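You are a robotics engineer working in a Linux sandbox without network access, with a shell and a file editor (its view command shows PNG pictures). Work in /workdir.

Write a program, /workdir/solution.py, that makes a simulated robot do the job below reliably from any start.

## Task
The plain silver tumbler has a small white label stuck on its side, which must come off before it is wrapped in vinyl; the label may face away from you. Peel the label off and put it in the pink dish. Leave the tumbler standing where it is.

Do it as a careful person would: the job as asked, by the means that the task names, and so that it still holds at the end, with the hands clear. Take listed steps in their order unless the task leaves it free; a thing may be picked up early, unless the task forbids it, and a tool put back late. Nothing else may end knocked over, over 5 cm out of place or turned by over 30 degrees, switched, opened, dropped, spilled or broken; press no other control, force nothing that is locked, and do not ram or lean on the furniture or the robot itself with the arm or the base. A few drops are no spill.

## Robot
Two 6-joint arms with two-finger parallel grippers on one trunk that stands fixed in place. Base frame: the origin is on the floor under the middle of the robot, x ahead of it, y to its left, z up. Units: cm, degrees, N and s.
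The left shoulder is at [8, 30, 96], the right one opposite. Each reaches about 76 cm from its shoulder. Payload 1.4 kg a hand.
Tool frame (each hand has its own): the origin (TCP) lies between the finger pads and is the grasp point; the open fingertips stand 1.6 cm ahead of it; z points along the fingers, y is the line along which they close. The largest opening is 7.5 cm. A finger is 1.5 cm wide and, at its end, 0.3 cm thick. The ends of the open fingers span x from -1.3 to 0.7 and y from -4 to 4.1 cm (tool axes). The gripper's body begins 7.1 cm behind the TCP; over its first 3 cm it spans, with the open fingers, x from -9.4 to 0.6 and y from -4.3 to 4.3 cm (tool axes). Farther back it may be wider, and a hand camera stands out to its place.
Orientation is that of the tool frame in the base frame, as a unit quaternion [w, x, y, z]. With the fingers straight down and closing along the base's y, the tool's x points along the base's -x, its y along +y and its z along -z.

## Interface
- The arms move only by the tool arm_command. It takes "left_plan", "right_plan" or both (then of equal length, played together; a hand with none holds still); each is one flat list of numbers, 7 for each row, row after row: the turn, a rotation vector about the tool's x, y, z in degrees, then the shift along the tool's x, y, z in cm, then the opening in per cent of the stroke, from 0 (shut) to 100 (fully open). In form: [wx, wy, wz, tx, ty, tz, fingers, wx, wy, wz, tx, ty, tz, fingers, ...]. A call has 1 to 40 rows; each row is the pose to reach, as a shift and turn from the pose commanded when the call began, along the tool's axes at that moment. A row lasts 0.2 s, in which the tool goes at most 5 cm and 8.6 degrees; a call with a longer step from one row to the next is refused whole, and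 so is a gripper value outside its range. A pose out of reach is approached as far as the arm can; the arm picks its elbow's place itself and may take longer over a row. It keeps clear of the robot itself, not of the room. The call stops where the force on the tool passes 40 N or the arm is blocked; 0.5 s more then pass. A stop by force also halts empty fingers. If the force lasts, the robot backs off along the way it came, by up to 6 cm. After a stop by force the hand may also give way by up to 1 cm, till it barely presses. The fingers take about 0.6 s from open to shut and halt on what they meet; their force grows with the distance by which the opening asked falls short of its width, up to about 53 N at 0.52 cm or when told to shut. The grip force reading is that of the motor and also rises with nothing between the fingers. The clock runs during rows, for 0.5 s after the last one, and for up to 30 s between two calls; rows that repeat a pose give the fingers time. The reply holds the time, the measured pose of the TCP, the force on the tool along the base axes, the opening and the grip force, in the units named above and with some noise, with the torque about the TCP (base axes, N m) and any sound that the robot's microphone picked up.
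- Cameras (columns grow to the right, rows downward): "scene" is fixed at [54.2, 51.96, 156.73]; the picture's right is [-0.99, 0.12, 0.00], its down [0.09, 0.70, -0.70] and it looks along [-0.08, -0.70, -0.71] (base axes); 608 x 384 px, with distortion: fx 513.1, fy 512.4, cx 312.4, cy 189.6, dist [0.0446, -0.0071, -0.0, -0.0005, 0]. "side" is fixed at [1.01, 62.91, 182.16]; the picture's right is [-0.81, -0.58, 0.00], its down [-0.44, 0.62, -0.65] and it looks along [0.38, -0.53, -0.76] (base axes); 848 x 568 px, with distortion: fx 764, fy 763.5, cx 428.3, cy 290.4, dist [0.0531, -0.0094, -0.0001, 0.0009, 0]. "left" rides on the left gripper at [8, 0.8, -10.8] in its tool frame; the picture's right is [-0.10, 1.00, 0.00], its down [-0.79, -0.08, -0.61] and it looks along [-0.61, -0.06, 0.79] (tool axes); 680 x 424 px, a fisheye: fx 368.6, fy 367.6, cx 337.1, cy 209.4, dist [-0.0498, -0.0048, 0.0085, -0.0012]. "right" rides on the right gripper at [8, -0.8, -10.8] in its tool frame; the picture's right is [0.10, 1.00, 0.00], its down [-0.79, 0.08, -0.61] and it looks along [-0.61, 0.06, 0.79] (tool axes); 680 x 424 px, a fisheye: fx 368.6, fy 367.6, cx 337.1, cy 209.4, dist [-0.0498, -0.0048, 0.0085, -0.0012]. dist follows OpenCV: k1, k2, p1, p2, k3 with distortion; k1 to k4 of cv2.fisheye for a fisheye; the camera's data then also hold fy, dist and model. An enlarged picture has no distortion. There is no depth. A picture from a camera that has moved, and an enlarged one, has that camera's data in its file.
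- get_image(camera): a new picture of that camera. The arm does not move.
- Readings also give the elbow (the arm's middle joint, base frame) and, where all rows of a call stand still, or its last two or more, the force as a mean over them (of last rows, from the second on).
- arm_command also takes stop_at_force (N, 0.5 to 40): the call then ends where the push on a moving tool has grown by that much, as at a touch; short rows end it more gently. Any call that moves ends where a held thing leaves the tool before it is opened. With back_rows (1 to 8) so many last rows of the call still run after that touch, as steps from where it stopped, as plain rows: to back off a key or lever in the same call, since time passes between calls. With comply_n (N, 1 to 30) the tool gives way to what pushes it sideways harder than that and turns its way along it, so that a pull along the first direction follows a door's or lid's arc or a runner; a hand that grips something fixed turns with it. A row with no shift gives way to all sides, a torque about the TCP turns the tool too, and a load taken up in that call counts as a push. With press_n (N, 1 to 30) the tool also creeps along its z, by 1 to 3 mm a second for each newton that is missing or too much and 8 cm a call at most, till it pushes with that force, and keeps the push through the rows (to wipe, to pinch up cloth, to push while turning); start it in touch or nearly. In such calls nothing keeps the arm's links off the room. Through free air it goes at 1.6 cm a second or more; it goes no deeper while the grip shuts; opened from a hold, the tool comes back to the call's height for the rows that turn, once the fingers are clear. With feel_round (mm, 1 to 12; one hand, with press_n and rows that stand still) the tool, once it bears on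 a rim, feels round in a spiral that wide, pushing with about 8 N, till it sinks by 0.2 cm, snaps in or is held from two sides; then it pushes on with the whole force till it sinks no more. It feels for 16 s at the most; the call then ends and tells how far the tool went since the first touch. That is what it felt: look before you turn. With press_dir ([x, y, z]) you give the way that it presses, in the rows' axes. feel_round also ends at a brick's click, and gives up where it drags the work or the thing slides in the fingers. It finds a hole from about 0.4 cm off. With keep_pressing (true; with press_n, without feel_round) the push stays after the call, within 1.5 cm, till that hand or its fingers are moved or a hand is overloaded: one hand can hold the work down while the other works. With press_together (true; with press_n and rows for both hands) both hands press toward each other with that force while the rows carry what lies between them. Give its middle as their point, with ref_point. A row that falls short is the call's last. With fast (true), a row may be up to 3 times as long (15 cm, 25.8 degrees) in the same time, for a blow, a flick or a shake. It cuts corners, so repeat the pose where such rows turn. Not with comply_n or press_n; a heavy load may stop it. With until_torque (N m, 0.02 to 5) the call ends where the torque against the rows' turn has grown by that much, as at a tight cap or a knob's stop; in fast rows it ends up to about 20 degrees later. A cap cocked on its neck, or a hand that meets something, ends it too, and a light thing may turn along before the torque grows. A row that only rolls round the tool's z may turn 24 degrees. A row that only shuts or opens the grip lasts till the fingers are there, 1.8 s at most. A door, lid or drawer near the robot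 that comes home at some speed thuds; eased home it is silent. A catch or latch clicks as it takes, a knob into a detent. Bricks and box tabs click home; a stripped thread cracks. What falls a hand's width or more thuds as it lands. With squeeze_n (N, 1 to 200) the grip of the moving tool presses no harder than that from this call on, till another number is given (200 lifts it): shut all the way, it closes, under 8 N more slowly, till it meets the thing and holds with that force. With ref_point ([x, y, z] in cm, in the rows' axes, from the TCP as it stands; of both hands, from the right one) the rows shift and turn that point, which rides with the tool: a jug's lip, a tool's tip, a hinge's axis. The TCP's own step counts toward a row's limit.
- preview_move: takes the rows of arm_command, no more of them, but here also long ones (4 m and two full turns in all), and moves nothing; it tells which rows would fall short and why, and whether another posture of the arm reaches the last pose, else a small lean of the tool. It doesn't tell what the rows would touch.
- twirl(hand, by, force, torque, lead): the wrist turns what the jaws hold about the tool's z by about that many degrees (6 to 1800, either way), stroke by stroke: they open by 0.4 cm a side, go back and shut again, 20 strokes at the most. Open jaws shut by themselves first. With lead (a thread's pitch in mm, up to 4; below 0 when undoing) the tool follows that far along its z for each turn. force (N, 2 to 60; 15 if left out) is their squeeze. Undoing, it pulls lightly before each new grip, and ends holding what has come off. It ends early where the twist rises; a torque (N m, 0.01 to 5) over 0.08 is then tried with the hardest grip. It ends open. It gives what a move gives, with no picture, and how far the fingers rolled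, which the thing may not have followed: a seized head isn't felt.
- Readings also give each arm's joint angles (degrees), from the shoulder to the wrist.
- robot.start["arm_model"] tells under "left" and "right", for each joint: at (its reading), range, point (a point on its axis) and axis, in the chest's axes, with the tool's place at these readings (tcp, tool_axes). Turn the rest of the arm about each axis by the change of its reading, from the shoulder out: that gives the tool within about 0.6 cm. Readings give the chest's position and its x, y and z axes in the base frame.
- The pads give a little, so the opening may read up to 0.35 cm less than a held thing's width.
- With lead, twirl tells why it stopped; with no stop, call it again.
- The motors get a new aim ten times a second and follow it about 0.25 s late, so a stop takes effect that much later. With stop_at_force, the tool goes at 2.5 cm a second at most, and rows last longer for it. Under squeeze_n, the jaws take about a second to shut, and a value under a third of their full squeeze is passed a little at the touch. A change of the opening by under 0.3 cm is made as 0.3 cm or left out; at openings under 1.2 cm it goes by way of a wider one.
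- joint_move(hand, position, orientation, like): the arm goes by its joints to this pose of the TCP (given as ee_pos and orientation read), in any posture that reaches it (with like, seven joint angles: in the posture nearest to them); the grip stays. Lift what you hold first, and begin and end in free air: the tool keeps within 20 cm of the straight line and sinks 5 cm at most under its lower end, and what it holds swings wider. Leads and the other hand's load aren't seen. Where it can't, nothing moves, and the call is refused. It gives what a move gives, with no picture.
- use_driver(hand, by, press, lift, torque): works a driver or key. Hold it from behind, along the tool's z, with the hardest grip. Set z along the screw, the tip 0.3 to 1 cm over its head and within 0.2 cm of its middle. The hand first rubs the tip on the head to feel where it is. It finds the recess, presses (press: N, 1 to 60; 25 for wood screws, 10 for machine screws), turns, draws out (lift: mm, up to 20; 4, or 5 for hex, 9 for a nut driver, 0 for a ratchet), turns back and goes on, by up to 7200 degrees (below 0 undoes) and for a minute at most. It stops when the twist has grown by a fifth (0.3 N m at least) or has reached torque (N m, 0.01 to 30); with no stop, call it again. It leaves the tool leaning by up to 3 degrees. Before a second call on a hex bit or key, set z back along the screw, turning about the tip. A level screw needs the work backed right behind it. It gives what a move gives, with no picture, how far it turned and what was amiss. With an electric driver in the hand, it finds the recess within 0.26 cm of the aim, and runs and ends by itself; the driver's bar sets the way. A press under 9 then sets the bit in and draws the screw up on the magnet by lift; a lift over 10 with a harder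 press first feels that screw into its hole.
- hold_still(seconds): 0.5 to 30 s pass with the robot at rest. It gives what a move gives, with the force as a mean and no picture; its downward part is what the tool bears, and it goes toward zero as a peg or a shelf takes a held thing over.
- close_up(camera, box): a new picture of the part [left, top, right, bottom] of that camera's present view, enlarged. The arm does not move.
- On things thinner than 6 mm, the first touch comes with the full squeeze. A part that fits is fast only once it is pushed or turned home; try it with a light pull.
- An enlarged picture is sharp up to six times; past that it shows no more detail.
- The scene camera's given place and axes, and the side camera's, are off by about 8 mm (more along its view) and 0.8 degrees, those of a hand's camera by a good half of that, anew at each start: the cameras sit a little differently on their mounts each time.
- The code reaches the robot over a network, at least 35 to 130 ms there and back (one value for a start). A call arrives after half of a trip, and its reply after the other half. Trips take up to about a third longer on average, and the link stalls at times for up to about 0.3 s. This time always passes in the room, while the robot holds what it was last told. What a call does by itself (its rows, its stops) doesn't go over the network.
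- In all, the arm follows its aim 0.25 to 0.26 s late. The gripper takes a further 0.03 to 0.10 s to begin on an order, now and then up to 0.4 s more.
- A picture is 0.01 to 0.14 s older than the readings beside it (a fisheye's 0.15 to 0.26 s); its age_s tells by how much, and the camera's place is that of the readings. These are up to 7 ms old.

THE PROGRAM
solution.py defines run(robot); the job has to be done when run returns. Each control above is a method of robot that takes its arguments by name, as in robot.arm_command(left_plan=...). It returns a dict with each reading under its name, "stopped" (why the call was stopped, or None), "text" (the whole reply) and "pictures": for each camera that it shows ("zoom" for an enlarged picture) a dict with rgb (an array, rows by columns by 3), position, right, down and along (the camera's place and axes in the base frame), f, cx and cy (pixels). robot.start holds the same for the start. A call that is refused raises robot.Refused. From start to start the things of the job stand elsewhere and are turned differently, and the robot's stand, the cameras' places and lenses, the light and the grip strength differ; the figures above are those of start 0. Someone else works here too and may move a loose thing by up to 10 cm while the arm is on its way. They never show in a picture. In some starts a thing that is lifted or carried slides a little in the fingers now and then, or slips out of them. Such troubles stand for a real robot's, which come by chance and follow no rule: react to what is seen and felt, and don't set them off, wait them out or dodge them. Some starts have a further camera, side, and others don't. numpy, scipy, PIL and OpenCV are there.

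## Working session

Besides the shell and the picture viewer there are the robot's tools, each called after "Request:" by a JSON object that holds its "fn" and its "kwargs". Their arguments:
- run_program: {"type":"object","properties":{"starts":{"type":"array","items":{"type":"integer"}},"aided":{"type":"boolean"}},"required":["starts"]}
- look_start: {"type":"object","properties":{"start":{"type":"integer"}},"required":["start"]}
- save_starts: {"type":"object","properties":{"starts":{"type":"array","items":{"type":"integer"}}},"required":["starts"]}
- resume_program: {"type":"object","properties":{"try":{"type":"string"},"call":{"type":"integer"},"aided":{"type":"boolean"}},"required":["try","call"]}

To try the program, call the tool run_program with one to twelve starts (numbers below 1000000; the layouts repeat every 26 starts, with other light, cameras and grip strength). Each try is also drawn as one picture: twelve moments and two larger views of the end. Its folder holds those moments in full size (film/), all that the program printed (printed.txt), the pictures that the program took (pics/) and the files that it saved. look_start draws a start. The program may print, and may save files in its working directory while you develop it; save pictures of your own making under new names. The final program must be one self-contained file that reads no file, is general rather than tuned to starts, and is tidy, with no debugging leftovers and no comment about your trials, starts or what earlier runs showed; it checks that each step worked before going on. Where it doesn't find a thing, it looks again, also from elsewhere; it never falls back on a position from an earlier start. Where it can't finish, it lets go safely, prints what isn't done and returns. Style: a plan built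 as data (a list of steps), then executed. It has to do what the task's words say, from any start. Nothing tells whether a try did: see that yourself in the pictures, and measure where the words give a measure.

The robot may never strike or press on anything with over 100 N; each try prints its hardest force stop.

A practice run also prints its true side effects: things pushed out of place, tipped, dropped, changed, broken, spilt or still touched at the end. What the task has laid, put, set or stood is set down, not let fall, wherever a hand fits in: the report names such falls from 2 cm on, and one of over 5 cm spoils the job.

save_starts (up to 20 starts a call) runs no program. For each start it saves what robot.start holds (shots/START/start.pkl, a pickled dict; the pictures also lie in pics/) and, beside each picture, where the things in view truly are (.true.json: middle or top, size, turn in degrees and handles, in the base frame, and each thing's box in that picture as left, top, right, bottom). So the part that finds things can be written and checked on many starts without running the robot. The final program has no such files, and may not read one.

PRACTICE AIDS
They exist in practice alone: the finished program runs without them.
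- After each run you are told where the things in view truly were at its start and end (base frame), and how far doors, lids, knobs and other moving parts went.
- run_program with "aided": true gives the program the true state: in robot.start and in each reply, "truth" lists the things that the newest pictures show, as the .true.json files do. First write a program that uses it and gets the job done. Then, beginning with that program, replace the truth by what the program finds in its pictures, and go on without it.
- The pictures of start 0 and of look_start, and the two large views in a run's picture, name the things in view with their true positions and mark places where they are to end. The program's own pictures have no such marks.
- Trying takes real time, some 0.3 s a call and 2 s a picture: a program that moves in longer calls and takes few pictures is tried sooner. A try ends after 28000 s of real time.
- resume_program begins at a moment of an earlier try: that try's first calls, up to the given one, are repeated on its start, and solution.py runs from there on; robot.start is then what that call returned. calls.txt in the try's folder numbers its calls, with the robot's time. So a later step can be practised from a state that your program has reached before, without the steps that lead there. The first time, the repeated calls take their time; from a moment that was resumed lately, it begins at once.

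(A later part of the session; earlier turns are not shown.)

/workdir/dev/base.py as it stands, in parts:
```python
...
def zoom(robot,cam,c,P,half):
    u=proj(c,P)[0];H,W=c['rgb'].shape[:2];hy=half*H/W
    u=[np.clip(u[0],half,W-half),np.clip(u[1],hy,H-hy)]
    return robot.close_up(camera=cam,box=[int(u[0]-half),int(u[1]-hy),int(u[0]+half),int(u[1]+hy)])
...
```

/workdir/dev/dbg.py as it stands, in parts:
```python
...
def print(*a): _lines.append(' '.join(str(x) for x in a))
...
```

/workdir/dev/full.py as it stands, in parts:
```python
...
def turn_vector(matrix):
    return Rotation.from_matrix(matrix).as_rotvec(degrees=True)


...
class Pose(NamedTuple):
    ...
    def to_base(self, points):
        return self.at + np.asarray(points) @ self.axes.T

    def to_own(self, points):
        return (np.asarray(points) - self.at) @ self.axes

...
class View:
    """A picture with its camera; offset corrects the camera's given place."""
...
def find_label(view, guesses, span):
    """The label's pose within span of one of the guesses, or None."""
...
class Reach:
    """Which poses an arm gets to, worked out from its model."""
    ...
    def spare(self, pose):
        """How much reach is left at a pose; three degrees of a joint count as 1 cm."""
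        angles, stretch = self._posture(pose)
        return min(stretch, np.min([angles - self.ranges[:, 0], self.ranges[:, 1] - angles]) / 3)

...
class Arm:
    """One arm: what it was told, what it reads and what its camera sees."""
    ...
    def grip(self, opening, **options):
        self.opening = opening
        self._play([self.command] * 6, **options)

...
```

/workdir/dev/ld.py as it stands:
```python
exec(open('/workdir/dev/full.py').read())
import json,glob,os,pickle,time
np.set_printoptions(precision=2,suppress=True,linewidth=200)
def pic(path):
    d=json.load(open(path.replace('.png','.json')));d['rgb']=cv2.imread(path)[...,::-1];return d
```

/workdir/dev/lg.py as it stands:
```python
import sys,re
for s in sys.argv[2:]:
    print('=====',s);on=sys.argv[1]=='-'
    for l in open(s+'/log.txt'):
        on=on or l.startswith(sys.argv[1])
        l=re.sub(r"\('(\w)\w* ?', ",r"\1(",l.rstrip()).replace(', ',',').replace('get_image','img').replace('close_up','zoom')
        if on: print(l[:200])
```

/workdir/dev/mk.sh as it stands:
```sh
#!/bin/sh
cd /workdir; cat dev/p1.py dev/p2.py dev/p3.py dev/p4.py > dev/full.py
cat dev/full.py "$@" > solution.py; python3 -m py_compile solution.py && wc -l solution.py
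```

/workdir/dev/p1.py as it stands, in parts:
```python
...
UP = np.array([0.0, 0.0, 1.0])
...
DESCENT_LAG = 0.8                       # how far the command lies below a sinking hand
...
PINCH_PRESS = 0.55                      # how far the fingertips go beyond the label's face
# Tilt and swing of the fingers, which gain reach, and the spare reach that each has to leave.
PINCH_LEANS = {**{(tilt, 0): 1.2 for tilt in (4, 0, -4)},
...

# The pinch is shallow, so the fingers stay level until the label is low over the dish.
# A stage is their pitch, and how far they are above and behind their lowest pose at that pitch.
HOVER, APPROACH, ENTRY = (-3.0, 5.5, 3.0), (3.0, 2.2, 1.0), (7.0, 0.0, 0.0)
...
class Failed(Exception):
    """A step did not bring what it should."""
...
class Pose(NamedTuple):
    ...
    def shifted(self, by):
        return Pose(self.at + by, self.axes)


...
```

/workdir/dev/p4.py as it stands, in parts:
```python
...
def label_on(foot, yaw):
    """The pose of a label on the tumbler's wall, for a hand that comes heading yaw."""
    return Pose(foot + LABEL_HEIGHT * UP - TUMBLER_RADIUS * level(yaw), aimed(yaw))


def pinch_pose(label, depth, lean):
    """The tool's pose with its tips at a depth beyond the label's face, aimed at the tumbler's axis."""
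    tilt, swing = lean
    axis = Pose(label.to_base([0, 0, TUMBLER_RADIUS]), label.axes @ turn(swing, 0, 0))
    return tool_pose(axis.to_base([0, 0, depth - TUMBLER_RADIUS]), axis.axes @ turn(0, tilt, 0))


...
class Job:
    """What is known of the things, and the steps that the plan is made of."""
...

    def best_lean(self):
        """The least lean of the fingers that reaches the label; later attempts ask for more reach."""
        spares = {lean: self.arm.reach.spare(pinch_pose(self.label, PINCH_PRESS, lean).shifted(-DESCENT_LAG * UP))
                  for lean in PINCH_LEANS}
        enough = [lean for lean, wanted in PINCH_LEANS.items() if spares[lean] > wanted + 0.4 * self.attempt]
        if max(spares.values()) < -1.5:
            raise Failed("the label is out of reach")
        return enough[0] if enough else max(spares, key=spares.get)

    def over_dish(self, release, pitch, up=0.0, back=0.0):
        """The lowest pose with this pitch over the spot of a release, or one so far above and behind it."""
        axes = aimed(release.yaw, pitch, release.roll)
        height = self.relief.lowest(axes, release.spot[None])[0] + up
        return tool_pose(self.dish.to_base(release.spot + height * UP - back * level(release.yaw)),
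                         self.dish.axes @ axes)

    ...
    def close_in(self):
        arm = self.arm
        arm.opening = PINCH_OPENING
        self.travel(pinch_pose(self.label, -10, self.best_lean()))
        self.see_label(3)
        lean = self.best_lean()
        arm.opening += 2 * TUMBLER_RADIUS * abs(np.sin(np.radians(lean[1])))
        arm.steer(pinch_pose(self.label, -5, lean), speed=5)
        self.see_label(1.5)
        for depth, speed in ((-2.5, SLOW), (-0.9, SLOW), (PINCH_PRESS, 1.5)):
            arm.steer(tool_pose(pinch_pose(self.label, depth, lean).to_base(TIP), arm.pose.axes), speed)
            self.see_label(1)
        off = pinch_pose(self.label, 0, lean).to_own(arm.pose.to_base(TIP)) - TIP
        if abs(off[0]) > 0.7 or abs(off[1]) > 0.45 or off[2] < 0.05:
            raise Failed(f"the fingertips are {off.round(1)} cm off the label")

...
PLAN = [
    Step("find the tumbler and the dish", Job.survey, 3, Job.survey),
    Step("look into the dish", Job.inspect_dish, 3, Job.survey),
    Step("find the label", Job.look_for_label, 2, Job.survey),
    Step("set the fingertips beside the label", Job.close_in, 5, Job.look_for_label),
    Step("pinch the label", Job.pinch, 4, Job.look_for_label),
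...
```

```bash
cd /workdir && python3 dev/lg.py 'find the label' runs/023_start14 | head -42; python3 dev/lg.py 'carry' runs/023_start2; grep -h 'white\|lean\|camera error' runs/023_start{5,23,11,25}/log.txt | tr '\n' ' '
```

```text
===== runs/023_start14
find the label
  #7 t=10.9 right [49.97,4.84,100.23] w=7.5  [s([73.3,5.0,95.0])]
  #8 zoom [s([73.3,5.0,95.0],-90.0,90),s([79.7,-12.1,81.5],161.0,0),b([77.0,5.0,90.2],-180.0,0)]
     camera error [ 0.05  0.32 -0.05]
  #9 zoom [s([73.3,5.0,95.0],-90.0,90),s([79.7,-12.1,81.5],161.0,0),b([77.0,5.0,90.2],-180.0,0)]
  #10 zoom [s([73.3,5.0,95.0],-90.0,90),s([79.7,-12.1,81.5],161.0,0),b([77.0,5.0,90.2],-180.0,0)]
     label-tip [-7.23 -0.02 20.72] rot [ -2.25 -41.58  -1.87] at [72.33  4.92 93.24] spare 5.1
set the fingertips beside the label
     lean (4,0) right
  #11 t=15.5 right [60.43,4.37,92.32] w=3.04  [s([73.3,5.0,95.0])]
  #12 zoom [s([73.3,5.0,95.0],-90.0,90),s([79.7,-12.1,81.5],161.0,0),b([77.0,5.0,90.2],-180.0,0)]
     label-tip [-1.2   0.2  13.71] rot [ 0.53 -1.85 -0.23] at [75.66  5.32 94.02] spare 10.3
     lean (-8,-9) right
  #13 t=18.7 right [69.34,3.68,93.96] w=4.15  [s([73.3,5.0,95.0])]
  #14 zoom [s([73.3,5.0,95.0],-90.0,90),s([79.7,-12.1,81.5],161.0,0),b([77.0,5.0,90.2],-180.0,0)]
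     label-tip [0.64 0.23 4.75] rot [ 9.11  8.62 -0.54] at [75.54  5.15 94.59] spare 5.0
  #15 t=20.9 right [71.76,3.72,94.36] w=4.15  [s([73.3,5.0,95.0])]
  #16 zoom [s([73.3,5.0,95.0],-90.0,90),s([79.7,-12.1,81.5],161.0,0),b([77.0,5.0,90.2],-180.0,0)]
     label-tip [0.58 0.56 1.85] rot [ 8.92 12.45 -0.45] at [75.1   4.94 94.44] spare 3.1
  #17 t=22.8 right [72.62,3.93,94.28] w=4.15  [s([73.3,5.0,95.0])]
  #18 zoom [s([73.3,5.0,95.0],-90.0,90),s([79.7,-12.1,81.5],161.0,0),b([77.0,5.0,90.2],-180.0,0)]
     label-tip [0.31 0.45 0.86] rot [ 9.42 13.09 -0.47] at [74.97  4.86 94.41] spare 2.2
  #19 t=25.2 right [74.02,4.12,94.18] w=4.15  [s([73.5,5.0,95.1])]
  #20 zoom [s([73.5,5.0,95.1],-90.0,89),s([79.7,-12.1,81.5],161.0,0),b([77.2,5.0,90.3],-180.0,1)]
     label-tip [-0.08  0.46 -0.35] rot [ 9.1  15.16 -0.8 ] at [75.13  4.8  94.43] spare 0.9
pinch the label
  #21 t=29.7 right [74.04,4.18,94.19] w=0.0  [s([71.8,5.7,80.0])]
  trouble: the fingers hold no label (opening 0.0 cm)
  #22 t=31.7 right [74.04,4.23,94.2] w=2.99  [s([71.8,5.7,80.0])]
  #23 t=35.7 right [66.94,2.09,92.18] w=2.99  [s([71.8,5.7,80.0])]
find the label
  #24 t=38.9 right [52.71,3.6,99.55] w=7.48  [s([71.8,5.7,80.0])]
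  #25 zoom [s([71.8,5.7,80.0],-96.0,0),s([79.7,-12.1,81.5],161.0,0),b([77.4,4.5,90.2],-169.0,0)]
  #26 img [s([71.8,5.7,80.0],-96.0,0),s([79.7,-12.1,81.5],161.0,0),b([77.4,4.5,90.2],-169.0,0)]
  #27 img [s([71.8,5.7,80.0],-96.0,0),s([79.7,-12.1,81.5],161.0,0),b([77.4,4.5,90.2],-169.0,0)]
  #28 t=42.2 right [50.83,-2.53,99.44] w=7.48  [s([71.8,5.7,80.0])]
  #29 zoom [s([71.8,5.7,80.0],-96.0,0),s([79.7,-12.1,81.5],161.0,0),b([77.4,4.5,90.2],-169.0,0)]
  #30 img [s([71.8,5.7,80.0],-96.0,0),s([79.7,-12.1,81.5],161.0,0),b([77.4,4.5,90.2],-169.0,0)]
  #31 img [s([71.8,5.7,80.0],-96.0,0),s([79.7,-12.1,81.5],161.0,0),b([77.4,4.5,90.2],-169.0,0)]
  #32 t=46.2 right [57.72,-13.96,100.32] w=7.48  [s([71.8,5.7,80.0])]
  #33 zoom [s([71.8,5.7,80.0],-96.0,0),s([79.7,-12.1,81.5],161.0,0),b([77.4,4.5,90.2],-169.0,0)]
===== runs/023_start2
carry it to the dish
  #24 t=40.5 right [72.88,-12.94,92.41] w=1.56  [s([73.6,-12.8,92.8])]
  #25 img [s([73.6,-12.8,92.8],-87.0,91),s([77.4,-12.9,81.5],147.0,0),b([72.0,5.0,90.2],-180.0,0)]
     dish [ 77.79 -12.29  79.37] tilt [0.65 2.25] tip [-3.82 -0.44 12.9 ] pitch -3 low 7.29 plan [-1.4 -1.4] [-1. 35. 75.] spare 9.0
set it down in the dish
  #26 t=43.4 right [74.18,-13.83,88.17] w=1.56  [s([74.9,-13.7,88.4])]
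  #27 img [s([74.9,-13.7,88.4],-104.0,86),s([77.4,-12.9,81.5],147.0,0),b([72.0,5.0,90.2],-180.0,0)]
  #28 t=45.6 right [75.03,-13.8,85.28] w=1.56  [s([75.7,-13.7,85.4])]
  #29 t=46.9 right [74.87,-13.85,84.53] w=1.56  [s([75.6,-13.8,84.5])]
  #30 t=48.7 right [74.92,-13.86,85.32] w=1.56  [s([75.6,-13.8,85.0])]
  #31 t=50.4 right [75.79,-13.72,87.06] w=1.56  [s([76.4,-13.6,86.5])]
  #32 t=52.5 right [75.34,-13.84,84.16] w=1.56  [s([75.9,-13.7,83.5])]
  #33 t=54.9 right [75.33,-13.79,84.2] w=2.14  [s([75.9,-13.9,80.4])]
  #34 t=57.9 right [75.04,-13.96,86.59] w=2.14  [s([75.8,-13.9,80.4])]
see that it lies in the dish
  #35 t=62.6 right [66.35,-15.35,91.61] w=2.14  [s([75.8,-13.9,80.4])]
  #36 img [s([75.8,-13.9,80.4],-131.0,0),s([77.4,-12.9,81.5],147.0,0),b([72.0,5.0,90.2],-180.0,0)]
     dish [ 78.15 -12.65  79.25] tilt [-0.51  1.92] tip [-11.05  -2.54  10.85] pitch 39 low 2.34 plan [-1.4 -1.4] [-1. 35. 75.] spare 4.6
  #37 zoom [s([75.8,-13.9,80.4],-131.0,0),s([77.4,-12.9,81.5],147.0,0),b([72.0,5.0,90.2],-180.0,0)]
     white 2.76
  trouble: the label is not seen in the dish
  #38 t=64.9 right [66.35,-15.39,91.64] w=2.96  [s([75.8,-13.9,80.4])]
see that it lies in the dish
  #39 t=70.3 right [39.83,-30.34,104.9] w=2.96  [s([75.8,-13.9,80.4])]
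  #40 img [s([75.8,-13.9,80.4],-131.0,0),s([77.4,-12.9,81.5],147.0,0),b([72.0,5.0,90.2],-180.0,0)]
  #41 t=74.5 left [39.75,30.04,105.33] w=7.51  [s([75.8,-13.9,80.4])]
  #42 img [s([75.8,-13.9,80.4],-131.0,0),s([77.4,-12.9,81.5],147.0,0),b([72.0,5.0,90.2],-180.0,0)]
  #43 img [s([75.8,-13.9,80.4],-131.0,0),s([77.4,-12.9,81.5],147.0,0),b([72.0,5.0,90.2],-180.0,0)]
  #44 img [s([75.8,-13.9,80.4],-131.0,0),s([77.4,-12.9,81.5],147.0,0),b([72.0,5.0,90.2],-180.0,0)]
  #45 t=78.3 right [64.21,-16.96,93.32] w=2.96  [s([75.8,-13.9,80.4])]
  #46 img [s([75.8,-13.9,80.4],-131.0,0),s([77.4,-12.9,81.5],147.0,0),b([72.0,5.0,90.2],-180.0,0)]
     dish [ 78.07 -12.8   79.17] tilt [-0.85  2.36] tip [-13.27  -4.09  12.44] pitch 38 low 2.38 plan [-1.4 -1.4] [-1. 35. 75.] spare 6.4
  #47 zoom [s([75.8,-13.9,80.4],-131.0,0),s([77.4,-12.9,81.5],147.0,0),b([72.0,5.0,90.2],-180.0,0)]
     white 2.80
  trouble: the label is not seen in the dish
  #48 t=82.0 right [39.89,-29.99,99.95] w=2.96  [s([75.8,-13.9,80.4])]
Not done: see that it lies in the dish; take the hand away; see that the tumbler stands
     white 0.89      camera error None      camera error [-0.31  0.33  0.69]      lean (4, 0) left      lean (4, 0) left      white 4.49      white 1.04      camera error [-0.57  0.04 -0.  ]      lean (-8, 0) right      lean (-8, 0) right      white 4.70      white 0.88      camera error None      camera error [ 0.17 -0.21 -0.45]      lean (4, 0) left      lean (4, 0) left      white 4.54      white 0.86      camera error [ 0.01 -0.16 -0.41]      lean (4, 0) left      lean (4, 0) left      white 4.40 
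```

```bash
cd /workdir && ls runs/023_start14; sed -n 1,30p runs/023_start14/calls.txt | cut -c1-260; python3 dev/lg.py 'set the finger' runs/023_start23 runs/023_start11 | grep -v zoom | awk '/peel it off/{skip=1} /=====/{skip=0} !skip'
```

```text
calls.txt
film
film.png
log.txt
pics
printed.txt
solution.py
1 0.1 s get_image
2 0.2 s get_image
3 3.5 s arm_command
4 7.3 s arm_command
5 7.4 s get_image
6 7.5 s close_up
7 10.9 s arm_command
8 11.0 s close_up
9 11.1 s close_up
10 11.5 s close_up
11 15.5 s arm_command
12 15.6 s close_up
13 18.7 s arm_command
14 18.8 s close_up
15 20.9 s arm_command
16 21.0 s close_up
17 22.8 s arm_command
18 22.9 s close_up
19 25.2 s arm_command
20 25.3 s close_up
21 29.7 s arm_command
22 31.7 s arm_command
23 35.7 s arm_command
24 38.9 s arm_command
25 39.0 s close_up
26 39.3 s get_image
27 39.4 s get_image
28 42.2 s arm_command
29 42.3 s close_up
30 42.6 s get_image
===== runs/023_start23
set the fingertips beside the label
     lean (-8,0) right
  #11 t=14.5 right [60.89,5.44,94.2] w=2.97  [s([73.3,5.0,95.0])]
     label-tip [ 1.75 -0.31 10.39] rot [-1.24 15.74 -0.09] at [72.98  4.96 95.23] spare 5.1
     lean (-8,0) right
  #13 t=17.1 right [66.42,4.8,95.86] w=2.97  [s([73.3,5.0,95.0])]
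     label-tip [1.25 0.02 5.04] rot [ 0.5   9.15 -0.01] at [73.17  4.89 95.34] spare 5.3
  #15 t=19.4 right [69.1,4.97,95.29] w=2.97  [s([73.3,5.0,95.0])]
     label-tip [ 0.36 -0.15  2.53] rot [0.35 8.73 0.16] at [73.25  4.86 95.34] spare 3.1
  #17 t=21.4 right [70.73,4.85,95.26] w=2.97  [s([73.3,5.0,95.0])]
     label-tip [ 0.11 -0.03  0.94] rot [0.56 8.28 0.03] at [73.28  4.85 95.36] spare 1.9
  #19 t=24.0 right [72.28,4.85,95.31] w=2.97  [s([73.4,5.1,95.0])]
     label-tip [-0.09  0.03 -0.49] rot [0.34 8.34 0.01] at [73.39  4.89 95.44] spare 0.7
pinch the label
  #21 t=26.9 right [72.29,4.87,95.28] w=1.57  [s([73.6,5.0,95.1])]
===== runs/023_start11
set the fingertips beside the label
     lean (4,0) left
  #15 t=18.1 left [61.29,-0.49,98.73] w=3.04  [s([73.3,0.0,95.0])]
     label-tip [ 0.65 -0.34  8.98] rot [  2.19 -10.69  -1.05] at [71.87 -0.64 97.89] spare 10.8
     lean (4,0) left
  #17 t=20.6 left [65.16,-0.9,97.08] w=3.04  [s([73.3,0.0,95.0])]
     label-tip [-0.1   0.78  5.05] rot [-0.97 -2.17  0.25] at [71.78 -0.16 97.75] spare 8.6
  #19 t=23.1 left [67.74,-0.21,97.64] w=3.04  [s([73.3,0.0,95.0])]
     label-tip [0.44 0.02 2.32] rot [-1.21 -0.43  0.41] at [71.7  -0.26 97.6 ] spare 7.0
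  #21 t=25.3 left [69.23,-0.21,97.38] w=3.04  [s([73.3,0.0,95.0])]
     label-tip [ 0.06 -0.04  0.82] rot [-1.47  0.44  0.28] at [71.65 -0.28 97.53] spare 5.7
  #23 t=27.8 left [70.54,-0.28,97.5] w=3.04  [s([73.3,0.0,95.0])]
     label-tip [ 0.09  0.04 -0.41] rot [-1.25  0.59  0.25] at [71.74 -0.26 97.45] spare 4.5
pinch the label
  #25 t=30.9 left [70.67,-0.34,97.54] w=1.56  [s([73.6,-0.2,95.1])]
```

```bash
cd /workdir && cat > dev/t14.py <<'E'
exec(open('/workdir/dev/ld.py').read())
s=pickle.load(open('shots/14/start.pkl','rb'))
m=s['arm_model']['right']
for k in m: print(k,np.array(m[k]).round(2).tolist())
R=Reach(s,'right');print(R.links,R.shoulder,R.hub,R.wrist,R.ranges)
lab=label_on(np.array([77,5,80.]),0.)
for sw in (0,-3,-6,-9):
    print(sw,[round(R.spare(pinch_pose(lab,.55,(t,sw))),2) for t in (8,4,0,-4,-8,-12,-16,-20)])
for f in sorted(glob.glob('runs/023_start14/pics/0[12]*zoom.json'))[:7]:
    d=json.load(open(f));print(f[-13:],{k:(np.round(v,2).tolist()) for k,v in d.items() if k in('position','along')})
E
python3 dev/t14.py
```

```text
at [0.29, 26.81, 0.0, 93.35, 59.97, 90.37, -0.24]
range [[-148.0, 173.0], [-88.0, 118.0], [0.0, 0.0], [2.0, 175.0], [-88.0, 88.0], [2.0, 178.0], [-118.0, 118.0]]
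point [[6.0, -30.0, -4.09], [8.0, -29.99, 0.0], [8.0, -29.99, 0.0], [19.91, -29.93, 23.56], [44.11, -29.81, 16.44], [48.04, -29.79, 9.03], [44.08, -29.83, 5.51]]
axis [[0.0, 0.0, 1.0], [-0.0, 1.0, 0.0], [0.0, 0.0, 0.0], [-0.0, 1.0, 0.0], [-0.0, 1.0, 0.0], [-1.0, -0.0, 0.0], [-0.0, -0.01, -1.0]]Traceback (most recent call last):
  File "/workdir/dev/t14.py", line 4, in <module>
    for k in m: print(k,np.array(m[k]).round(2).tolist())
                        ~~~~~~~~~~~~~~~~~~~~^^^
numpy._core._exceptions._UFuncOutputCastingError: Cannot cast ufunc 'multiply' output from dtype('float64') to dtype('bool') with casting rule 'same_kind'
```

```bash
cd /workdir && sed -i 's/^for k in m: print.*$//' dev/t14.py && python3 dev/t14.py
```

```text
[26.4  25.23  7.4 ] [ 2.   96.02] [  6.01 -30.     0.  ] [ -4.4    0.   -16.63] [[-148.    173.  ]
 [ -88.    118.  ]
 [ -11.76  161.24]
 [ -74.24  101.76]
 [ -88.     88.  ]
 [-118.    118.  ]]
0 [np.float64(-0.95), np.float64(-0.29), np.float64(0.19), np.float64(0.48), np.float64(0.57), np.float64(0.46), np.float64(0.16), np.float64(-0.33)]
-3 [np.float64(-0.36), np.float64(0.32), np.float64(0.81), np.float64(1.11), np.float64(1.21), np.float64(1.12), np.float64(0.83), np.float64(0.36)]
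-6 [np.float64(0.17), np.float64(0.85), np.float64(1.35), np.float64(1.66), np.float64(1.78), np.float64(1.7), np.float64(1.43), np.float64(0.97)]
-9 [np.float64(0.63), np.float64(1.32), np.float64(1.83), np.float64(2.15), np.float64(2.28), np.float64(2.21), np.float64(1.95), np.float64(1.5)]
010_zoom.json {'position': [36.56, 3.9, 99.87], 'along': [1.0, 0.06, 0.04]}
011_zoom.json {'position': [36.56, 3.9, 99.87], 'along': [1.0, 0.06, 0.04]}
014_zoom.json {'position': [50.0, 2.87, 83.88], 'along': [0.76, 0.1, 0.64]}
016_zoom.json {'position': [60.87, 0.91, 83.83], 'along': [0.62, 0.2, 0.76]}
019_zoom.json {'position': [63.35, 0.94, 84.14], 'along': [0.61, 0.2, 0.77]}
021_zoom.json {'position': [64.22, 1.14, 84.09], 'along': [0.61, 0.2, 0.77]}
023_zoom.json {'position': [65.64, 1.3, 83.96], 'along': [0.61, 0.2, 0.77]}
```

```bash
cd /workdir && cat dev/x1.py; grep -n "" runs/023_start23/log.txt | sed -n 1,24p | cut -c1-170
```

```text
np.set_printoptions(precision=2, suppress=True, linewidth=200)
def run(robot):
    a=Arm(robot,'right');a.opening=0
    cam=Pose(np.array([8,-.8,-10.8]),np.column_stack([[.1,1,0],[-.79,.08,-.61],[-.61,.06,.79]]))
    def z(tag):
        r=robot.close_up(camera='right',box=[270,100,424,254]);v=View(r['pictures']['zoom'])
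        l=find_label(v,[Pose(a.pose.to_base([0.2,0,1.5]),a.pose.axes)],1.2);T={t['name']:t for t in r['truth']}
        print(tag,a.width,T['size label']['tilt'],*((a.pose.to_own(l.at),turn_vector(a.pose.axes.T@l.axes)) if l else ()))
    z('start')
    a.move(Pose(np.array([60,-8,95.]),aimed(15,-10,0)),speed=8);z('up')
    a.move(Pose(np.array([60,-10,95.]),aimed(15,-10,90)),speed=8);z('rolled')
    for p in (-10,-10,-10,0,0,0,8,8,8,16,16,16,25,25,25):
        try:
            a.move(Pose(np.array([60,-25,92.]),aimed(5,p,90)),Pose(np.array([60,-10,95.]),aimed(15,p,90)),speed=9);z(p)
        except Failed as e: print(p,e);break
1:find the tumbler and the dish
2:  #1 get_image [('size ', [73.3, 5.0, 95.0], -90.0, 90), ('scrap', [71.3, -24.0, 81.5], 16.0, 0), ('blank', [77.0, 5.0, 90.2], -180.0, 0)]
3:  #2 get_image [('size ', [73.3, 5.0, 95.0], -90.0, 90), ('scrap', [71.3, -24.0, 81.5], 16.0, 0), ('blank', [77.0, 5.0, 90.2], -180.0, 0)]
4:look into the dish
5:  #3 t=3.4 right [39.68, -30.28, 100.45] w=7.51  [('size ', [73.3, 5.0, 95.0])]
6:  #4 t=6.4 right [60.03, -23.28, 95.77] w=7.51  [('size ', [73.3, 5.0, 95.0])]
7:  #5 get_image [('size ', [73.3, 5.0, 95.0], -90.0, 90), ('scrap', [71.3, -24.0, 81.5], 16.0, 0), ('blank', [77.0, 5.0, 90.2], -180.0, 0)]
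8:     dish [ 71.47 -23.84  79.41] tilt [-0.89 -0.01] tip [-10.48   0.46  15.09] pitch 49 low 0.00 plan spare 6.4
9:  #6 close_up [('size ', [73.3, 5.0, 95.0], -90.0, 90), ('scrap', [71.3, -24.0, 81.5], 16.0, 0), ('blank', [77.0, 5.0, 90.2], -180.0, 0)]
10:     white 1.04
11:find the label
12:  #7 t=10.3 right [50.36, 6.48, 100.4] w=7.51  [('size ', [73.3, 5.0, 95.0])]
13:  #8 close_up [('size ', [73.3, 5.0, 95.0], -90.0, 90), ('scrap', [71.3, -24.0, 81.5], 16.0, 0), ('blank', [77.0, 5.0, 90.2], -180.0, 0)]
14:     camera error [-0.57  0.04 -0.  ]
15:  #9 close_up [('size ', [73.3, 5.0, 95.0], -90.0, 90), ('scrap', [71.3, -24.0, 81.5], 16.0, 0), ('blank', [77.0, 5.0, 90.2], -180.0, 0)]
16:  #10 close_up [('size ', [73.3, 5.0, 95.0], -90.0, 90), ('scrap', [71.3, -24.0, 81.5], 16.0, 0), ('blank', [77.0, 5.0, 90.2], -180.0, 0)]
17:     label-tip [-8.69 -1.38 19.58] rot [  0.72 -41.07   0.79] at [72.65  5.22 95.29] spare 3.7
18:set the fingertips beside the label
19:     lean (-8, 0) right
20:  #11 t=14.5 right [60.89, 5.44, 94.2] w=2.97  [('size ', [73.3, 5.0, 95.0])]
21:  #12 close_up [('size ', [73.3, 5.0, 95.0], -90.0, 90), ('scrap', [71.3, -24.0, 81.5], 16.0, 0), ('blank', [77.0, 5.0, 90.2], -180.0, 0)]
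22:     label-tip [ 1.75 -0.31 10.39] rot [-1.24 15.74 -0.09] at [72.98  4.96 95.23] spare 5.1
23:     lean (-8, 0) right
24:  #13 t=17.1 right [66.42, 4.8, 95.86] w=2.97  [('size ', [73.3, 5.0, 95.0])]
```

```bash
cd /workdir && python3 - <<'E'
p=open('dev/p1.py').read()
a=p.index('# Tilt and swing of the fingers');b=p.index('\n# The pinch is shallow')
p=p[:a]+'''PINCH_TILTS = (4, 0, -5)                # of the fingers; the later ones gain reach
PINCH_SWINGS = (0, 2, 3.5, 5)           # by attempt; these gain more, but a finger may miss its edge
'''+p[b:]
open('dev/p1.py','w').write(p)
p=open('dev/p4.py').read()
a=p.index('    def best_lean');b=p.index('    def over_dish')
p=p[:a]+'''    def best_lean(self):
        """The least tilt and swing of the fingers that leave the arm some reach at the label."""
        def spare(lean):
            return self.arm.reach.spare(pinch_pose(self.label, PINCH_PRESS, lean).shifted(-DESCENT_LAG * UP))

        swing = PINCH_SWINGS[min(self.attempt, len(PINCH_SWINGS) - 1)]
        leans = [(tilt, 0) for tilt in PINCH_TILTS] + [(PINCH_TILTS[-1], side * swing) for side in (-1, 1)]
        if max(map(spare, leans)) < -4:
            raise Failed("the label is out of reach")
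        return next((lean for lean in leans if spare(lean) > 1.2), max(leans, key=spare))

'''+p[b:]
p=p.replace("off[2] < 0.05","off[2] < 0.2")
open('dev/p4.py','w').write(p)
E
cat > dev/x2.py <<'E'

def _lean(s):
    k = int(round(s.robot.start['left_ee_pos'][0] * 100)) % 3
    r = (-5, (3, 5, 7)[k] * (-1 if s.arm.side == 'right' else 1))
    print('  trouble lean', r); return r
Job.best_lean = _lean
PLAN[:] = [s._replace(tries=1) for s in PLAN[:6]]
Job.let_go = lambda s: None
E
dev/mk.sh dev/dbg.py dev/x2.py
```

```text
1088 solution.py
```

Request:
{"fn": "run_program", "kwargs": {"starts": [13,39,65,91,117,143,169,195], "aided": true}}

```text
start 13: the program ran to its end; ended at 35 s after 23 calls; force stops 0; side effects: size label is still touched; picture: runs/024_start13/film.png
truly, at the start (base frame, cm): size label middle [73.3, 5.0, 95.0], turned -90.0 degrees; scrap dish middle [69.3, -18.9, 81.5], turned -75.0 degrees; vinyl wad middle [69.7, -20.3, 81.1], turned -75.0 degrees; vinyl wad middle [69.1, -17.8, 81.0], turned -75.0 degrees
truly, at the end (base frame, cm): size label middle [65.3, 4.1, 92.7], turned -90.0 degrees; scrap dish middle [69.3, -18.9, 81.5], turned -75.0 degrees; blank tumbler middle [77.1, 5.0, 90.2], turned -179.0 degrees; vinyl wad middle [69.1, -17.8, 81.0], turned -75.0 degrees; vinyl wad middle [69.7, -20.3, 81.1], turned -75.0 degrees; vinyl overhang middle [89.2, 15.1, 83.6], its own corners [[88.7, 15.2, 80.0], [88.7, 15.2, 80.0], [89.6, 14.9, 80.0], [89.6, 14.9, 80.0]], 39% lying open; long vinyl strip middle [95.3, 9.9, 81.2], its own corners [[99.4, 7.1, 82.6], [90.0, 13.5, 80.2], [90.4, 13.9, 80.1], [99.5, 7.1, 82.1]], 100% lying open; snowflake tumbler middle [98.8, 11.3, 83.7], turned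 -111.0 degrees; weeding pen middle [105.9, -6.5, 80.7], turned 21.0 degrees
  trouble lean (-5, -3)
  trouble lean (-5, -3)

start 39: the program ran to its end; ended at 33 s after 23 calls; force stops 0; side effects: size label is still touched; picture: runs/024_start39/film.png
truly, at the start (base frame, cm): size label middle [73.3, 5.0, 95.0], turned -90.0 degrees; scrap dish middle [69.3, -18.9, 81.5], turned -75.0 degrees; vinyl wad middle [69.7, -20.3, 81.1], turned -75.0 degrees; vinyl wad middle [69.1, -17.8, 81.0], turned -75.0 degrees
truly, at the end (base frame, cm): size label middle [65.4, 4.2, 92.5], turned -88.0 degrees; scrap dish middle [69.3, -18.9, 81.5], turned -75.0 degrees; blank tumbler middle [77.2, 5.0, 90.2], turned -179.0 degrees; vinyl wad middle [69.1, -17.8, 81.0], turned -75.0 degrees; vinyl wad middle [69.7, -20.3, 81.1], turned -75.0 degrees; vinyl overhang middle [89.2, 15.1, 83.6], its own corners [[88.7, 15.2, 80.0], [88.7, 15.2, 80.0], [89.6, 14.9, 80.0], [89.6, 14.9, 80.0]], 39% lying open; snowflake tumbler middle [98.8, 11.3, 83.7], turned -111.0 degrees; weeding pen button middle [103.4, -0.3, 80.6], slid to -0.0 (shut 0.0, open 0.5); weeding pen middle [105.9, -6.5, 80.7], turned 21.0 degrees
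truly, parts that move: weeding pen button slides from 0 (shut) to 5 (open) mm: -0 at the start, -0 to -0 on the way, -0 at the end
  trouble lean (-5, -5)
  trouble lean (-5, -5)

start 65: the program ran to its end; ended at 35 s after 23 calls; force stops 0; side effects: size label is still touched; picture: runs/024_start65/film.png
truly, at the start (base frame, cm): size label middle [73.3, 5.0, 95.0], turned -90.0 degrees; scrap dish middle [69.3, -18.9, 81.5], turned -75.0 degrees; vinyl wad middle [69.7, -20.3, 81.1], turned -75.0 degrees; vinyl wad middle [69.1, -17.8, 81.0], turned -75.0 degrees; blank tumbler middle [77.0, 5.0, 90.2], turned -180.0 degrees
truly, at the end (base frame, cm): size label middle [65.4, 4.2, 92.7], turned -88.0 degrees; scrap dish middle [69.3, -18.9, 81.5], turned -75.0 degrees; blank tumbler middle [77.1, 4.9, 90.2], turned -178.0 degrees; vinyl wad middle [69.1, -17.8, 81.0], turned -75.0 degrees; vinyl wad middle [69.7, -20.3, 81.1], turned -75.0 degrees; vinyl overhang middle [89.2, 15.1, 83.6], its own corners [[88.7, 15.2, 80.0], [88.7, 15.2, 80.0], [89.6, 14.9, 80.0], [89.6, 14.9, 80.0]], 39% lying open; long vinyl strip middle [95.3, 9.9, 81.2], its own corners [[99.4, 7.1, 82.6], [90.0, 13.5, 80.2], [90.4, 13.9, 80.1], [99.5, 7.1, 82.1]], 100% lying open; snowflake tumbler middle [98.8, 11.3, 83.7], turned -111.0 degrees; weeding pen button middle [103.4, -0.3, 80.6], slid to -0.0 (shut 0.0, open 0.5); weeding pen middle [105.9, -6.5, 80.7], turned 21.0 degrees
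truly, parts that move: weeding pen button slides from 0 (shut) to 5 (open) mm: -0 at the start, -0 to -0 on the way, -0 at the end
  trouble lean (-5, -3)
  trouble lean (-5, -3)

start 91: the program ran to its end; ended at 35 s after 23 calls; force stops 0; side effects: size label is still touched; picture: runs/024_start91/film.png
truly, at the start (base frame, cm): size label middle [73.3, 5.0, 95.0], turned -90.0 degrees; scrap dish middle [69.3, -18.9, 81.5], turned -75.0 degrees; vinyl wad middle [69.7, -20.3, 81.1], turned -75.0 degrees; vinyl wad middle [69.1, -17.8, 81.0], turned -75.0 degrees
truly, at the end (base frame, cm): size label middle [65.2, 3.9, 92.8], turned -87.0 degrees; scrap dish middle [69.3, -18.9, 81.5], turned -75.0 degrees; blank tumbler middle [77.1, 4.9, 90.2], turned -177.0 degrees; vinyl wad middle [69.1, -17.8, 81.0], turned -75.0 degrees; vinyl wad middle [69.7, -20.3, 81.1], turned -75.0 degrees; vinyl overhang middle [89.2, 15.1, 83.6], its own corners [[88.7, 15.2, 80.0], [88.7, 15.2, 80.0], [89.6, 14.9, 80.0], [89.6, 14.9, 80.0]], 39% lying open; snowflake tumbler middle [98.8, 11.3, 83.7], turned -111.0 degrees; weeding pen button middle [103.4, -0.3, 80.6], slid to -0.0 (shut 0.0, open 0.5); weeding pen middle [105.9, -6.5, 80.7], turned 21.0 degrees
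truly, parts that move: weeding pen button slides from 0 (shut) to 5 (open) mm: -0 at the start, -0 to -0 on the way, -0 at the end
  trouble lean (-5, -5)
  trouble lean (-5, -5)

start 117: the program ran to its end; ended at 35 s after 23 calls; force stops 0; side effects: size label is still touched; picture: runs/024_start117/film.png
truly, at the start (base frame, cm): size label middle [73.3, 5.0, 95.0], turned -90.0 degrees; scrap dish middle [69.3, -18.9, 81.5], turned -75.0 degrees; vinyl wad middle [69.7, -20.3, 81.1], turned -75.0 degrees; vinyl wad middle [69.1, -17.8, 81.0], turned -75.0 degrees; blank tumbler middle [77.0, 5.0, 90.2], turned -180.0 degrees
truly, at the end (base frame, cm): size label middle [65.2, 4.2, 92.9], turned -87.0 degrees; scrap dish middle [69.3, -18.9, 81.5], turned -75.0 degrees; blank tumbler middle [77.2, 4.9, 90.2], turned -177.0 degrees; vinyl wad middle [69.1, -17.8, 81.0], turned -75.0 degrees; vinyl wad middle [69.7, -20.3, 81.1], turned -75.0 degrees; vinyl overhang middle [89.2, 15.1, 83.6], its own corners [[88.7, 15.2, 80.0], [88.7, 15.2, 80.0], [89.6, 14.9, 80.0], [89.6, 14.9, 80.0]], 39% lying open; long vinyl strip middle [95.3, 9.9, 81.2], its own corners [[99.4, 7.1, 82.6], [90.0, 13.5, 80.2], [90.4, 13.9, 80.1], [99.5, 7.1, 82.1]], 100% lying open; snowflake tumbler middle [98.8, 11.3, 83.7], turned -111.0 degrees; weeding pen button middle [103.4, -0.3, 80.6], slid to -0.0 (shut 0.0, open 0.5); weeding pen middle [105.9, -6.5, 80.7], turned 21.0 degrees
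truly, parts that move: weeding pen button slides from 0 (shut) to 5 (open) mm: -0 at the start, -0 to -0 on the way, -0 at the end
  trouble lean (-5, -3)
  trouble lean (-5, -3)

start 143: the program ran to its end; ended at 34 s after 23 calls; force stops 0; side effects: size label was dropped, not set down; size label was let fall 15 cm into its place; picture: runs/024_start143/film.png
truly, at the start (base frame, cm): size label middle [73.3, 5.0, 95.0], turned -90.0 degrees; scrap dish middle [69.3, -18.9, 81.5], turned -75.0 degrees; vinyl wad middle [69.7, -20.3, 81.1], turned -75.0 degrees; vinyl wad middle [69.1, -17.8, 81.0], turned -75.0 degrees
truly, at the end (base frame, cm): size label middle [71.3, 7.0, 80.0], turned -150.0 degrees; scrap dish middle [69.3, -18.9, 81.5], turned -75.0 degrees; blank tumbler middle [77.4, 4.5, 90.2], turned -171.0 degrees; vinyl wad middle [69.1, -17.8, 81.0], turned -75.0 degrees; vinyl wad middle [69.7, -20.3, 81.1], turned -75.0 degrees; vinyl overhang middle [89.2, 15.1, 83.6], its own corners [[88.7, 15.2, 80.0], [88.7, 15.2, 80.0], [89.6, 14.9, 80.0], [89.6, 14.9, 80.0]], 39% lying open; long vinyl strip middle [95.3, 9.9, 81.2], its own corners [[99.4, 7.1, 82.6], [90.0, 13.5, 80.2], [90.4, 13.9, 80.1], [99.5, 7.1, 82.1]], 100% lying open; snowflake tumbler middle [98.8, 11.3, 83.7], turned -111.0 degrees; weeding pen middle [105.9, -6.5, 80.7], turned 21.0 degrees; tumbler cradle middle [89.5, -32.0, 82.1], turned -90.0 degrees
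  trouble lean (-5, -5)
  trouble lean (-5, -5)
  trouble: the fingers hold no label (opening 0.0 cm)
Not done: pinch the label; peel it off

start 169: the program ran to its end; ended at 36 s after 23 calls; force stops 0; side effects: size label is still touched; picture: runs/024_start169/film.png
truly, at the start (base frame, cm): size label middle [73.3, 5.0, 95.0], turned -90.0 degrees; scrap dish middle [69.3, -18.9, 81.5], turned -75.0 degrees; vinyl wad middle [69.7, -20.3, 81.1], turned -75.0 degrees; vinyl wad middle [69.1, -17.8, 81.0], turned -75.0 degrees
truly, at the end (base frame, cm): size label middle [65.4, 3.9, 92.6], turned -85.0 degrees; scrap dish middle [69.3, -18.9, 81.5], turned -75.0 degrees; blank tumbler middle [77.5, 5.0, 90.2], turned -176.0 degrees; vinyl wad middle [69.1, -17.8, 81.0], turned -75.0 degrees; vinyl wad middle [69.7, -20.3, 81.1], turned -75.0 degrees; vinyl overhang middle [89.2, 15.1, 83.6], its own corners [[88.7, 15.2, 80.0], [88.7, 15.2, 80.0], [89.6, 14.9, 80.0], [89.6, 14.9, 80.0]], 39% lying open; long vinyl strip middle [95.3, 9.9, 81.2], its own corners [[99.4, 7.1, 82.6], [90.0, 13.5, 80.2], [90.4, 13.9, 80.1], [99.5, 7.1, 82.1]], 100% lying open; snowflake tumbler middle [98.8, 11.3, 83.7], turned -111.0 degrees; weeding pen button middle [103.4, -0.3, 80.6], slid to -0.0 (shut 0.0, open 0.5); weeding pen middle [105.9, -6.5, 80.7], turned 21.0 degrees
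truly, parts that move: weeding pen button slides from 0 (shut) to 5 (open) mm: -0 at the start, -0 to -0 on the way, -0 at the end
  trouble lean (-5, -5)
  trouble lean (-5, -5)

start 195: the program ran to its end; ended at 33 s after 23 calls; force stops 0; side effects: size label was dropped, not set down; size label was let fall 13 cm into its place; picture: runs/024_start195/film.png
truly, at the start (base frame, cm): size label middle [73.3, 5.0, 95.0], turned -90.0 degrees; scrap dish middle [69.3, -18.9, 81.5], turned -75.0 degrees; vinyl wad middle [69.7, -20.3, 81.1], turned -75.0 degrees; vinyl wad middle [69.1, -17.8, 81.0], turned -75.0 degrees; blank tumbler middle [77.0, 5.0, 90.2], turned -180.0 degrees
truly, at the end (base frame, cm): size label middle [72.7, 5.0, 80.0], turned 169.0 degrees; scrap dish middle [69.3, -18.9, 81.5], turned -75.0 degrees; blank tumbler middle [77.3, 4.8, 90.2], turned -176.0 degrees; vinyl wad middle [69.1, -17.8, 81.0], turned -75.0 degrees; vinyl wad middle [69.7, -20.3, 81.1], turned -75.0 degrees; vinyl overhang middle [89.2, 15.1, 83.6], its own corners [[88.7, 15.2, 80.0], [88.7, 15.2, 80.0], [89.6, 14.9, 80.0], [89.6, 14.9, 80.0]], 39% lying open; long vinyl strip middle [95.3, 9.9, 81.2], its own corners [[99.4, 7.1, 82.6], [90.0, 13.5, 80.2], [90.4, 13.9, 80.1], [99.5, 7.1, 82.1]], 100% lying open; snowflake tumbler middle [98.8, 11.3, 83.7], turned -111.0 degrees; weeding pen button middle [103.4, -0.3, 80.6], slid to -0.0 (shut 0.0, open 0.5); weeding pen middle [105.9, -6.5, 80.7], turned 21.0 degrees; tumbler cradle middle [89.5, -32.0, 82.1], turned -90.0 degrees
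truly, parts that move: weeding pen button slides from 0 (shut) to 5 (open) mm: -0 at the start, -0 to -0 on the way, -0 at the end
  trouble lean (-5, -3)
  trouble lean (-5, -3)
  trouble: the fingers hold no label (opening 0.0 cm)
Not done: pinch the label; peel it off
```

```bash
cd /workdir && for s in 13 39 65 91 117 143 169 195; do echo "== $s $(grep -h 'camera error' runs/024_start$s/log.txt | tr '\n' ' ')"; python3 dev/lg.py 'set the finger' runs/024_start$s | grep 'label-tip\|#2[01] ' | tail -4 | sed 's/,s(\[69.3.*0),b/ b/' | cut -c1-130; done
```

```text
== 13      camera error [-0.43  0.44  0.29] 
     label-tip [ 0.1  -0.04  0.96] rot [ 1.39  5.64 -0.71] at [72.59  4.7  97.39] spare 3.2
  #20 zoom [s([73.3,5.0,95.0],-90.0,90) b([77.0,5.0,90.3],180.0,0)]
     label-tip [ 0.1   0.27 -0.33] rot [ 1.22  5.94 -0.78] at [72.7   4.73 97.4 ] spare 2.1
  #21 t=27.9 right [71.48,4.51,97.29] w=1.57  [s([73.6,4.9,95.1])]
== 39      camera error [-0.36  0.13  0.66] 
     label-tip [0.1  0.26 0.84] rot [ 3.94  6.15 -1.22] at [72.57  4.75 97.27] spare 3.5
  #20 zoom [s([73.4,5.1,95.1],-90.0,89) b([77.1,5.0,90.3],-180.0,1)]
     label-tip [ 0.11  0.11 -0.37] rot [ 3.91  6.93 -1.32] at [72.77  4.75 97.3 ] spare 2.3
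  #21 t=26.2 right [71.61,4.49,97.32] w=1.58  [s([73.8,4.9,95.1])]
== 65      camera error [-0.19  0.32  0.  ] 
     label-tip [0.32 0.18 0.79] rot [ 2.41  5.79 -0.88] at [72.63  4.71 97.48] spare 3.2
  #20 zoom [s([73.5,5.0,95.1],-90.0,89) b([77.1,5.0,90.3],-180.0,1)]
     label-tip [ 0.01  0.05 -0.32] rot [ 2.22  6.76 -1.01] at [72.82  4.68 97.45] spare 2.0
  #21 t=27.4 right [71.55,4.53,97.22] w=1.55  [s([73.7,4.9,95.1])]
== 91      camera error [-0.37 -0.27  0.63] 
     label-tip [0.21 0.2  0.82] rot [ 4.82  5.9  -0.72] at [72.46  4.69 97.32] spare 3.7
  #20 zoom [s([73.3,5.0,95.0],-90.0,90) b([77.0,5.0,90.2],-180.0,0)]
     label-tip [ 0.07  0.29 -0.49] rot [ 4.44  5.82 -0.7 ] at [72.49  4.65 97.26] spare 2.6
  #21 t=28.3 right [71.49,4.28,97.26] w=1.57  [s([73.7,4.7,95.1])]
== 117      camera error [ 0.04  0.1  -0.  ] 
     label-tip [0.04 0.2  0.94] rot [ 3.33  4.75 -0.85] at [72.56  4.7  97.22] spare 3.5
  #20 zoom [s([73.3,5.0,95.0],-90.0,90) b([77.0,5.0,90.3],-180.0,0)]
     label-tip [ 0.2   0.13 -0.37] rot [ 3.1   4.88 -0.87] at [72.62  4.7  97.15] spare 2.2
  #21 t=27.4 right [71.45,4.43,97.18] w=1.55  [s([73.6,4.8,95.0])]
== 143      camera error [-0.55 -0.13  0.99] 
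     label-tip [0.25 0.43 0.92] rot [ 4.03  5.19 -0.26] at [72.57  4.71 97.29] spare 3.7
  #20 zoom [s([73.4,5.0,95.0],-90.0,90) b([77.1,5.0,90.3],-180.0,0)]
     label-tip [ 0.06  0.17 -0.37] rot [ 3.94  5.7  -0.51] at [72.72  4.75 97.22] spare 2.3
  #21 t=27.9 right [71.59,4.53,97.22] w=0.0  [s([71.3,7.0,80.0])]
== 169      camera error [-0.11  0.53  0.59] 
     label-tip [ 0.23 -0.01  0.83] rot [5.   6.16 0.01] at [72.46  4.71 97.38] spare 3.7
  #20 zoom [s([73.4,5.0,95.0],-90.0,90) b([77.1,5.0,90.3],-180.0,0)]
     label-tip [ 0.06  0.25 -0.43] rot [ 4.82  6.56 -0.29] at [72.61  4.71 97.42] spare 2.6
  #21 t=28.9 right [71.64,4.3,97.38] w=1.58  [s([73.8,4.8,95.0])]
== 195      camera error [-0.36 -0.23  0.13] 
     label-tip [0.22 0.15 0.79] rot [ 3.16  5.81 -0.57] at [72.64  4.71 97.48] spare 3.3
  #20 zoom [s([73.5,5.1,95.1],-90.0,89) b([77.2,5.1,90.3],-180.0,1)]
     label-tip [ 0.13  0.18 -0.26] rot [ 3.    7.19 -1.14] at [72.9   4.78 97.5 ] spare 2.2
  #21 t=26.7 right [71.68,4.52,97.48] w=0.0  [s([73.0,5.0,80.7])]
```

```bash
cd /workdir && cat > dev/x3.py <<'E'

np.set_printoptions(precision=2, suppress=True, linewidth=200)
def run(robot):
    a=Arm(robot,'right')
    def z(tag):
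        r=robot.close_up(camera='right',box=[290,115,404,229]);v=View(r['pictures']['zoom'])
        l=find_label(v,[Pose(a.pose.to_base([0.2,0,1.3]),a.pose.axes)],1.2);T={t['name']:t for t in r['truth']}
        print(tag,a.width,T['size label']['centre'],T['size label']['yaw'],T['blank tumbler']['centre'],*((a.pose.to_own(l.at),turn_vector(a.pose.axes.T@l.axes)) if l else ()))
    z('start')
    for o in OPENINGS:
        a.grip(o,squeeze_n=SQ);z(o)
OPENINGS=(2.7,2.3,1.95,1.6,0);SQ=3
E
dev/mk.sh dev/x3.py
```

```text
1042 solution.py
```

Request:
{"fn": "resume_program", "kwargs": {"try": "runs/024_start195", "call": 19, "aided": true}}

```text
start 195: the program crashed; ended at 23 s after 0 calls; force stops 0; side effects: blank tumbler is still touched; picture: runs/025_start195/film.png
truly, at the start (base frame, cm): size label middle [73.3, 5.0, 95.0], turned -90.0 degrees; scrap dish middle [69.3, -18.9, 81.5], turned -75.0 degrees; vinyl wad middle [69.7, -20.3, 81.1], turned -75.0 degrees; vinyl wad middle [69.1, -17.8, 81.0], turned -75.0 degrees; blank tumbler middle [77.0, 5.0, 90.2], turned -180.0 degrees
truly, at the end (base frame, cm): size label middle [73.5, 5.1, 95.1], turned -90.0 degrees; scrap dish middle [69.3, -18.9, 81.5], turned -75.0 degrees; blank tumbler middle [77.2, 5.1, 90.3], turned -180.0 degrees; vinyl overhang middle [89.2, 15.1, 83.6], its own corners [[88.7, 15.2, 80.0], [88.7, 15.2, 80.0], [89.6, 14.9, 80.0], [89.6, 14.9, 80.0]], 39% lying open; vinyl wad middle [69.1, -17.8, 81.0], turned -75.0 degrees; long vinyl strip middle [95.3, 9.9, 81.2], its own corners [[99.4, 7.1, 82.6], [90.0, 13.5, 80.2], [90.4, 13.9, 80.1], [99.5, 7.1, 82.1]], 100% lying open; snowflake tumbler middle [98.8, 11.3, 83.7], turned -111.0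 degrees; vinyl wad middle [69.7, -20.3, 81.1], turned -75.0 degrees; weeding pen button middle [103.4, -0.3, 80.6], slid to -0.0 (shut 0.0, open 0.5); weeding pen middle [105.9, -6.5, 80.7], turned 21.0 degrees; resin ball middle [85.2, 42.9, 82.3], turned -90.0 degrees; tumbler cradle middle [89.5, -32.0, 82.1], turned -90.0 degrees
truly, parts that move: weeding pen button slides from 0 (shut) to 5 (open) mm: -0 at the start, -0 to -0 on the way, -0 at the end
Traceback (most recent call last):
  File "solution.py", line 1034, in run
    a=Arm(robot,'right')
  File "solution.py", line 532, in __init__
    self.home_view = View(robot.start["pictures"][side])
                          ~~~~~~~~~~~~~~~~~~~~~~~^^^^^^
KeyError: 'right'
```

```bash
cd /workdir && sed -i "s|    a=Arm(robot,'right')|    robot.start['pictures']=robot.get_image(camera='right')['pictures'];a=Arm(robot,'right')|" dev/x3.py && dev/mk.sh dev/x3.py
```

```text
1042 solution.py
```

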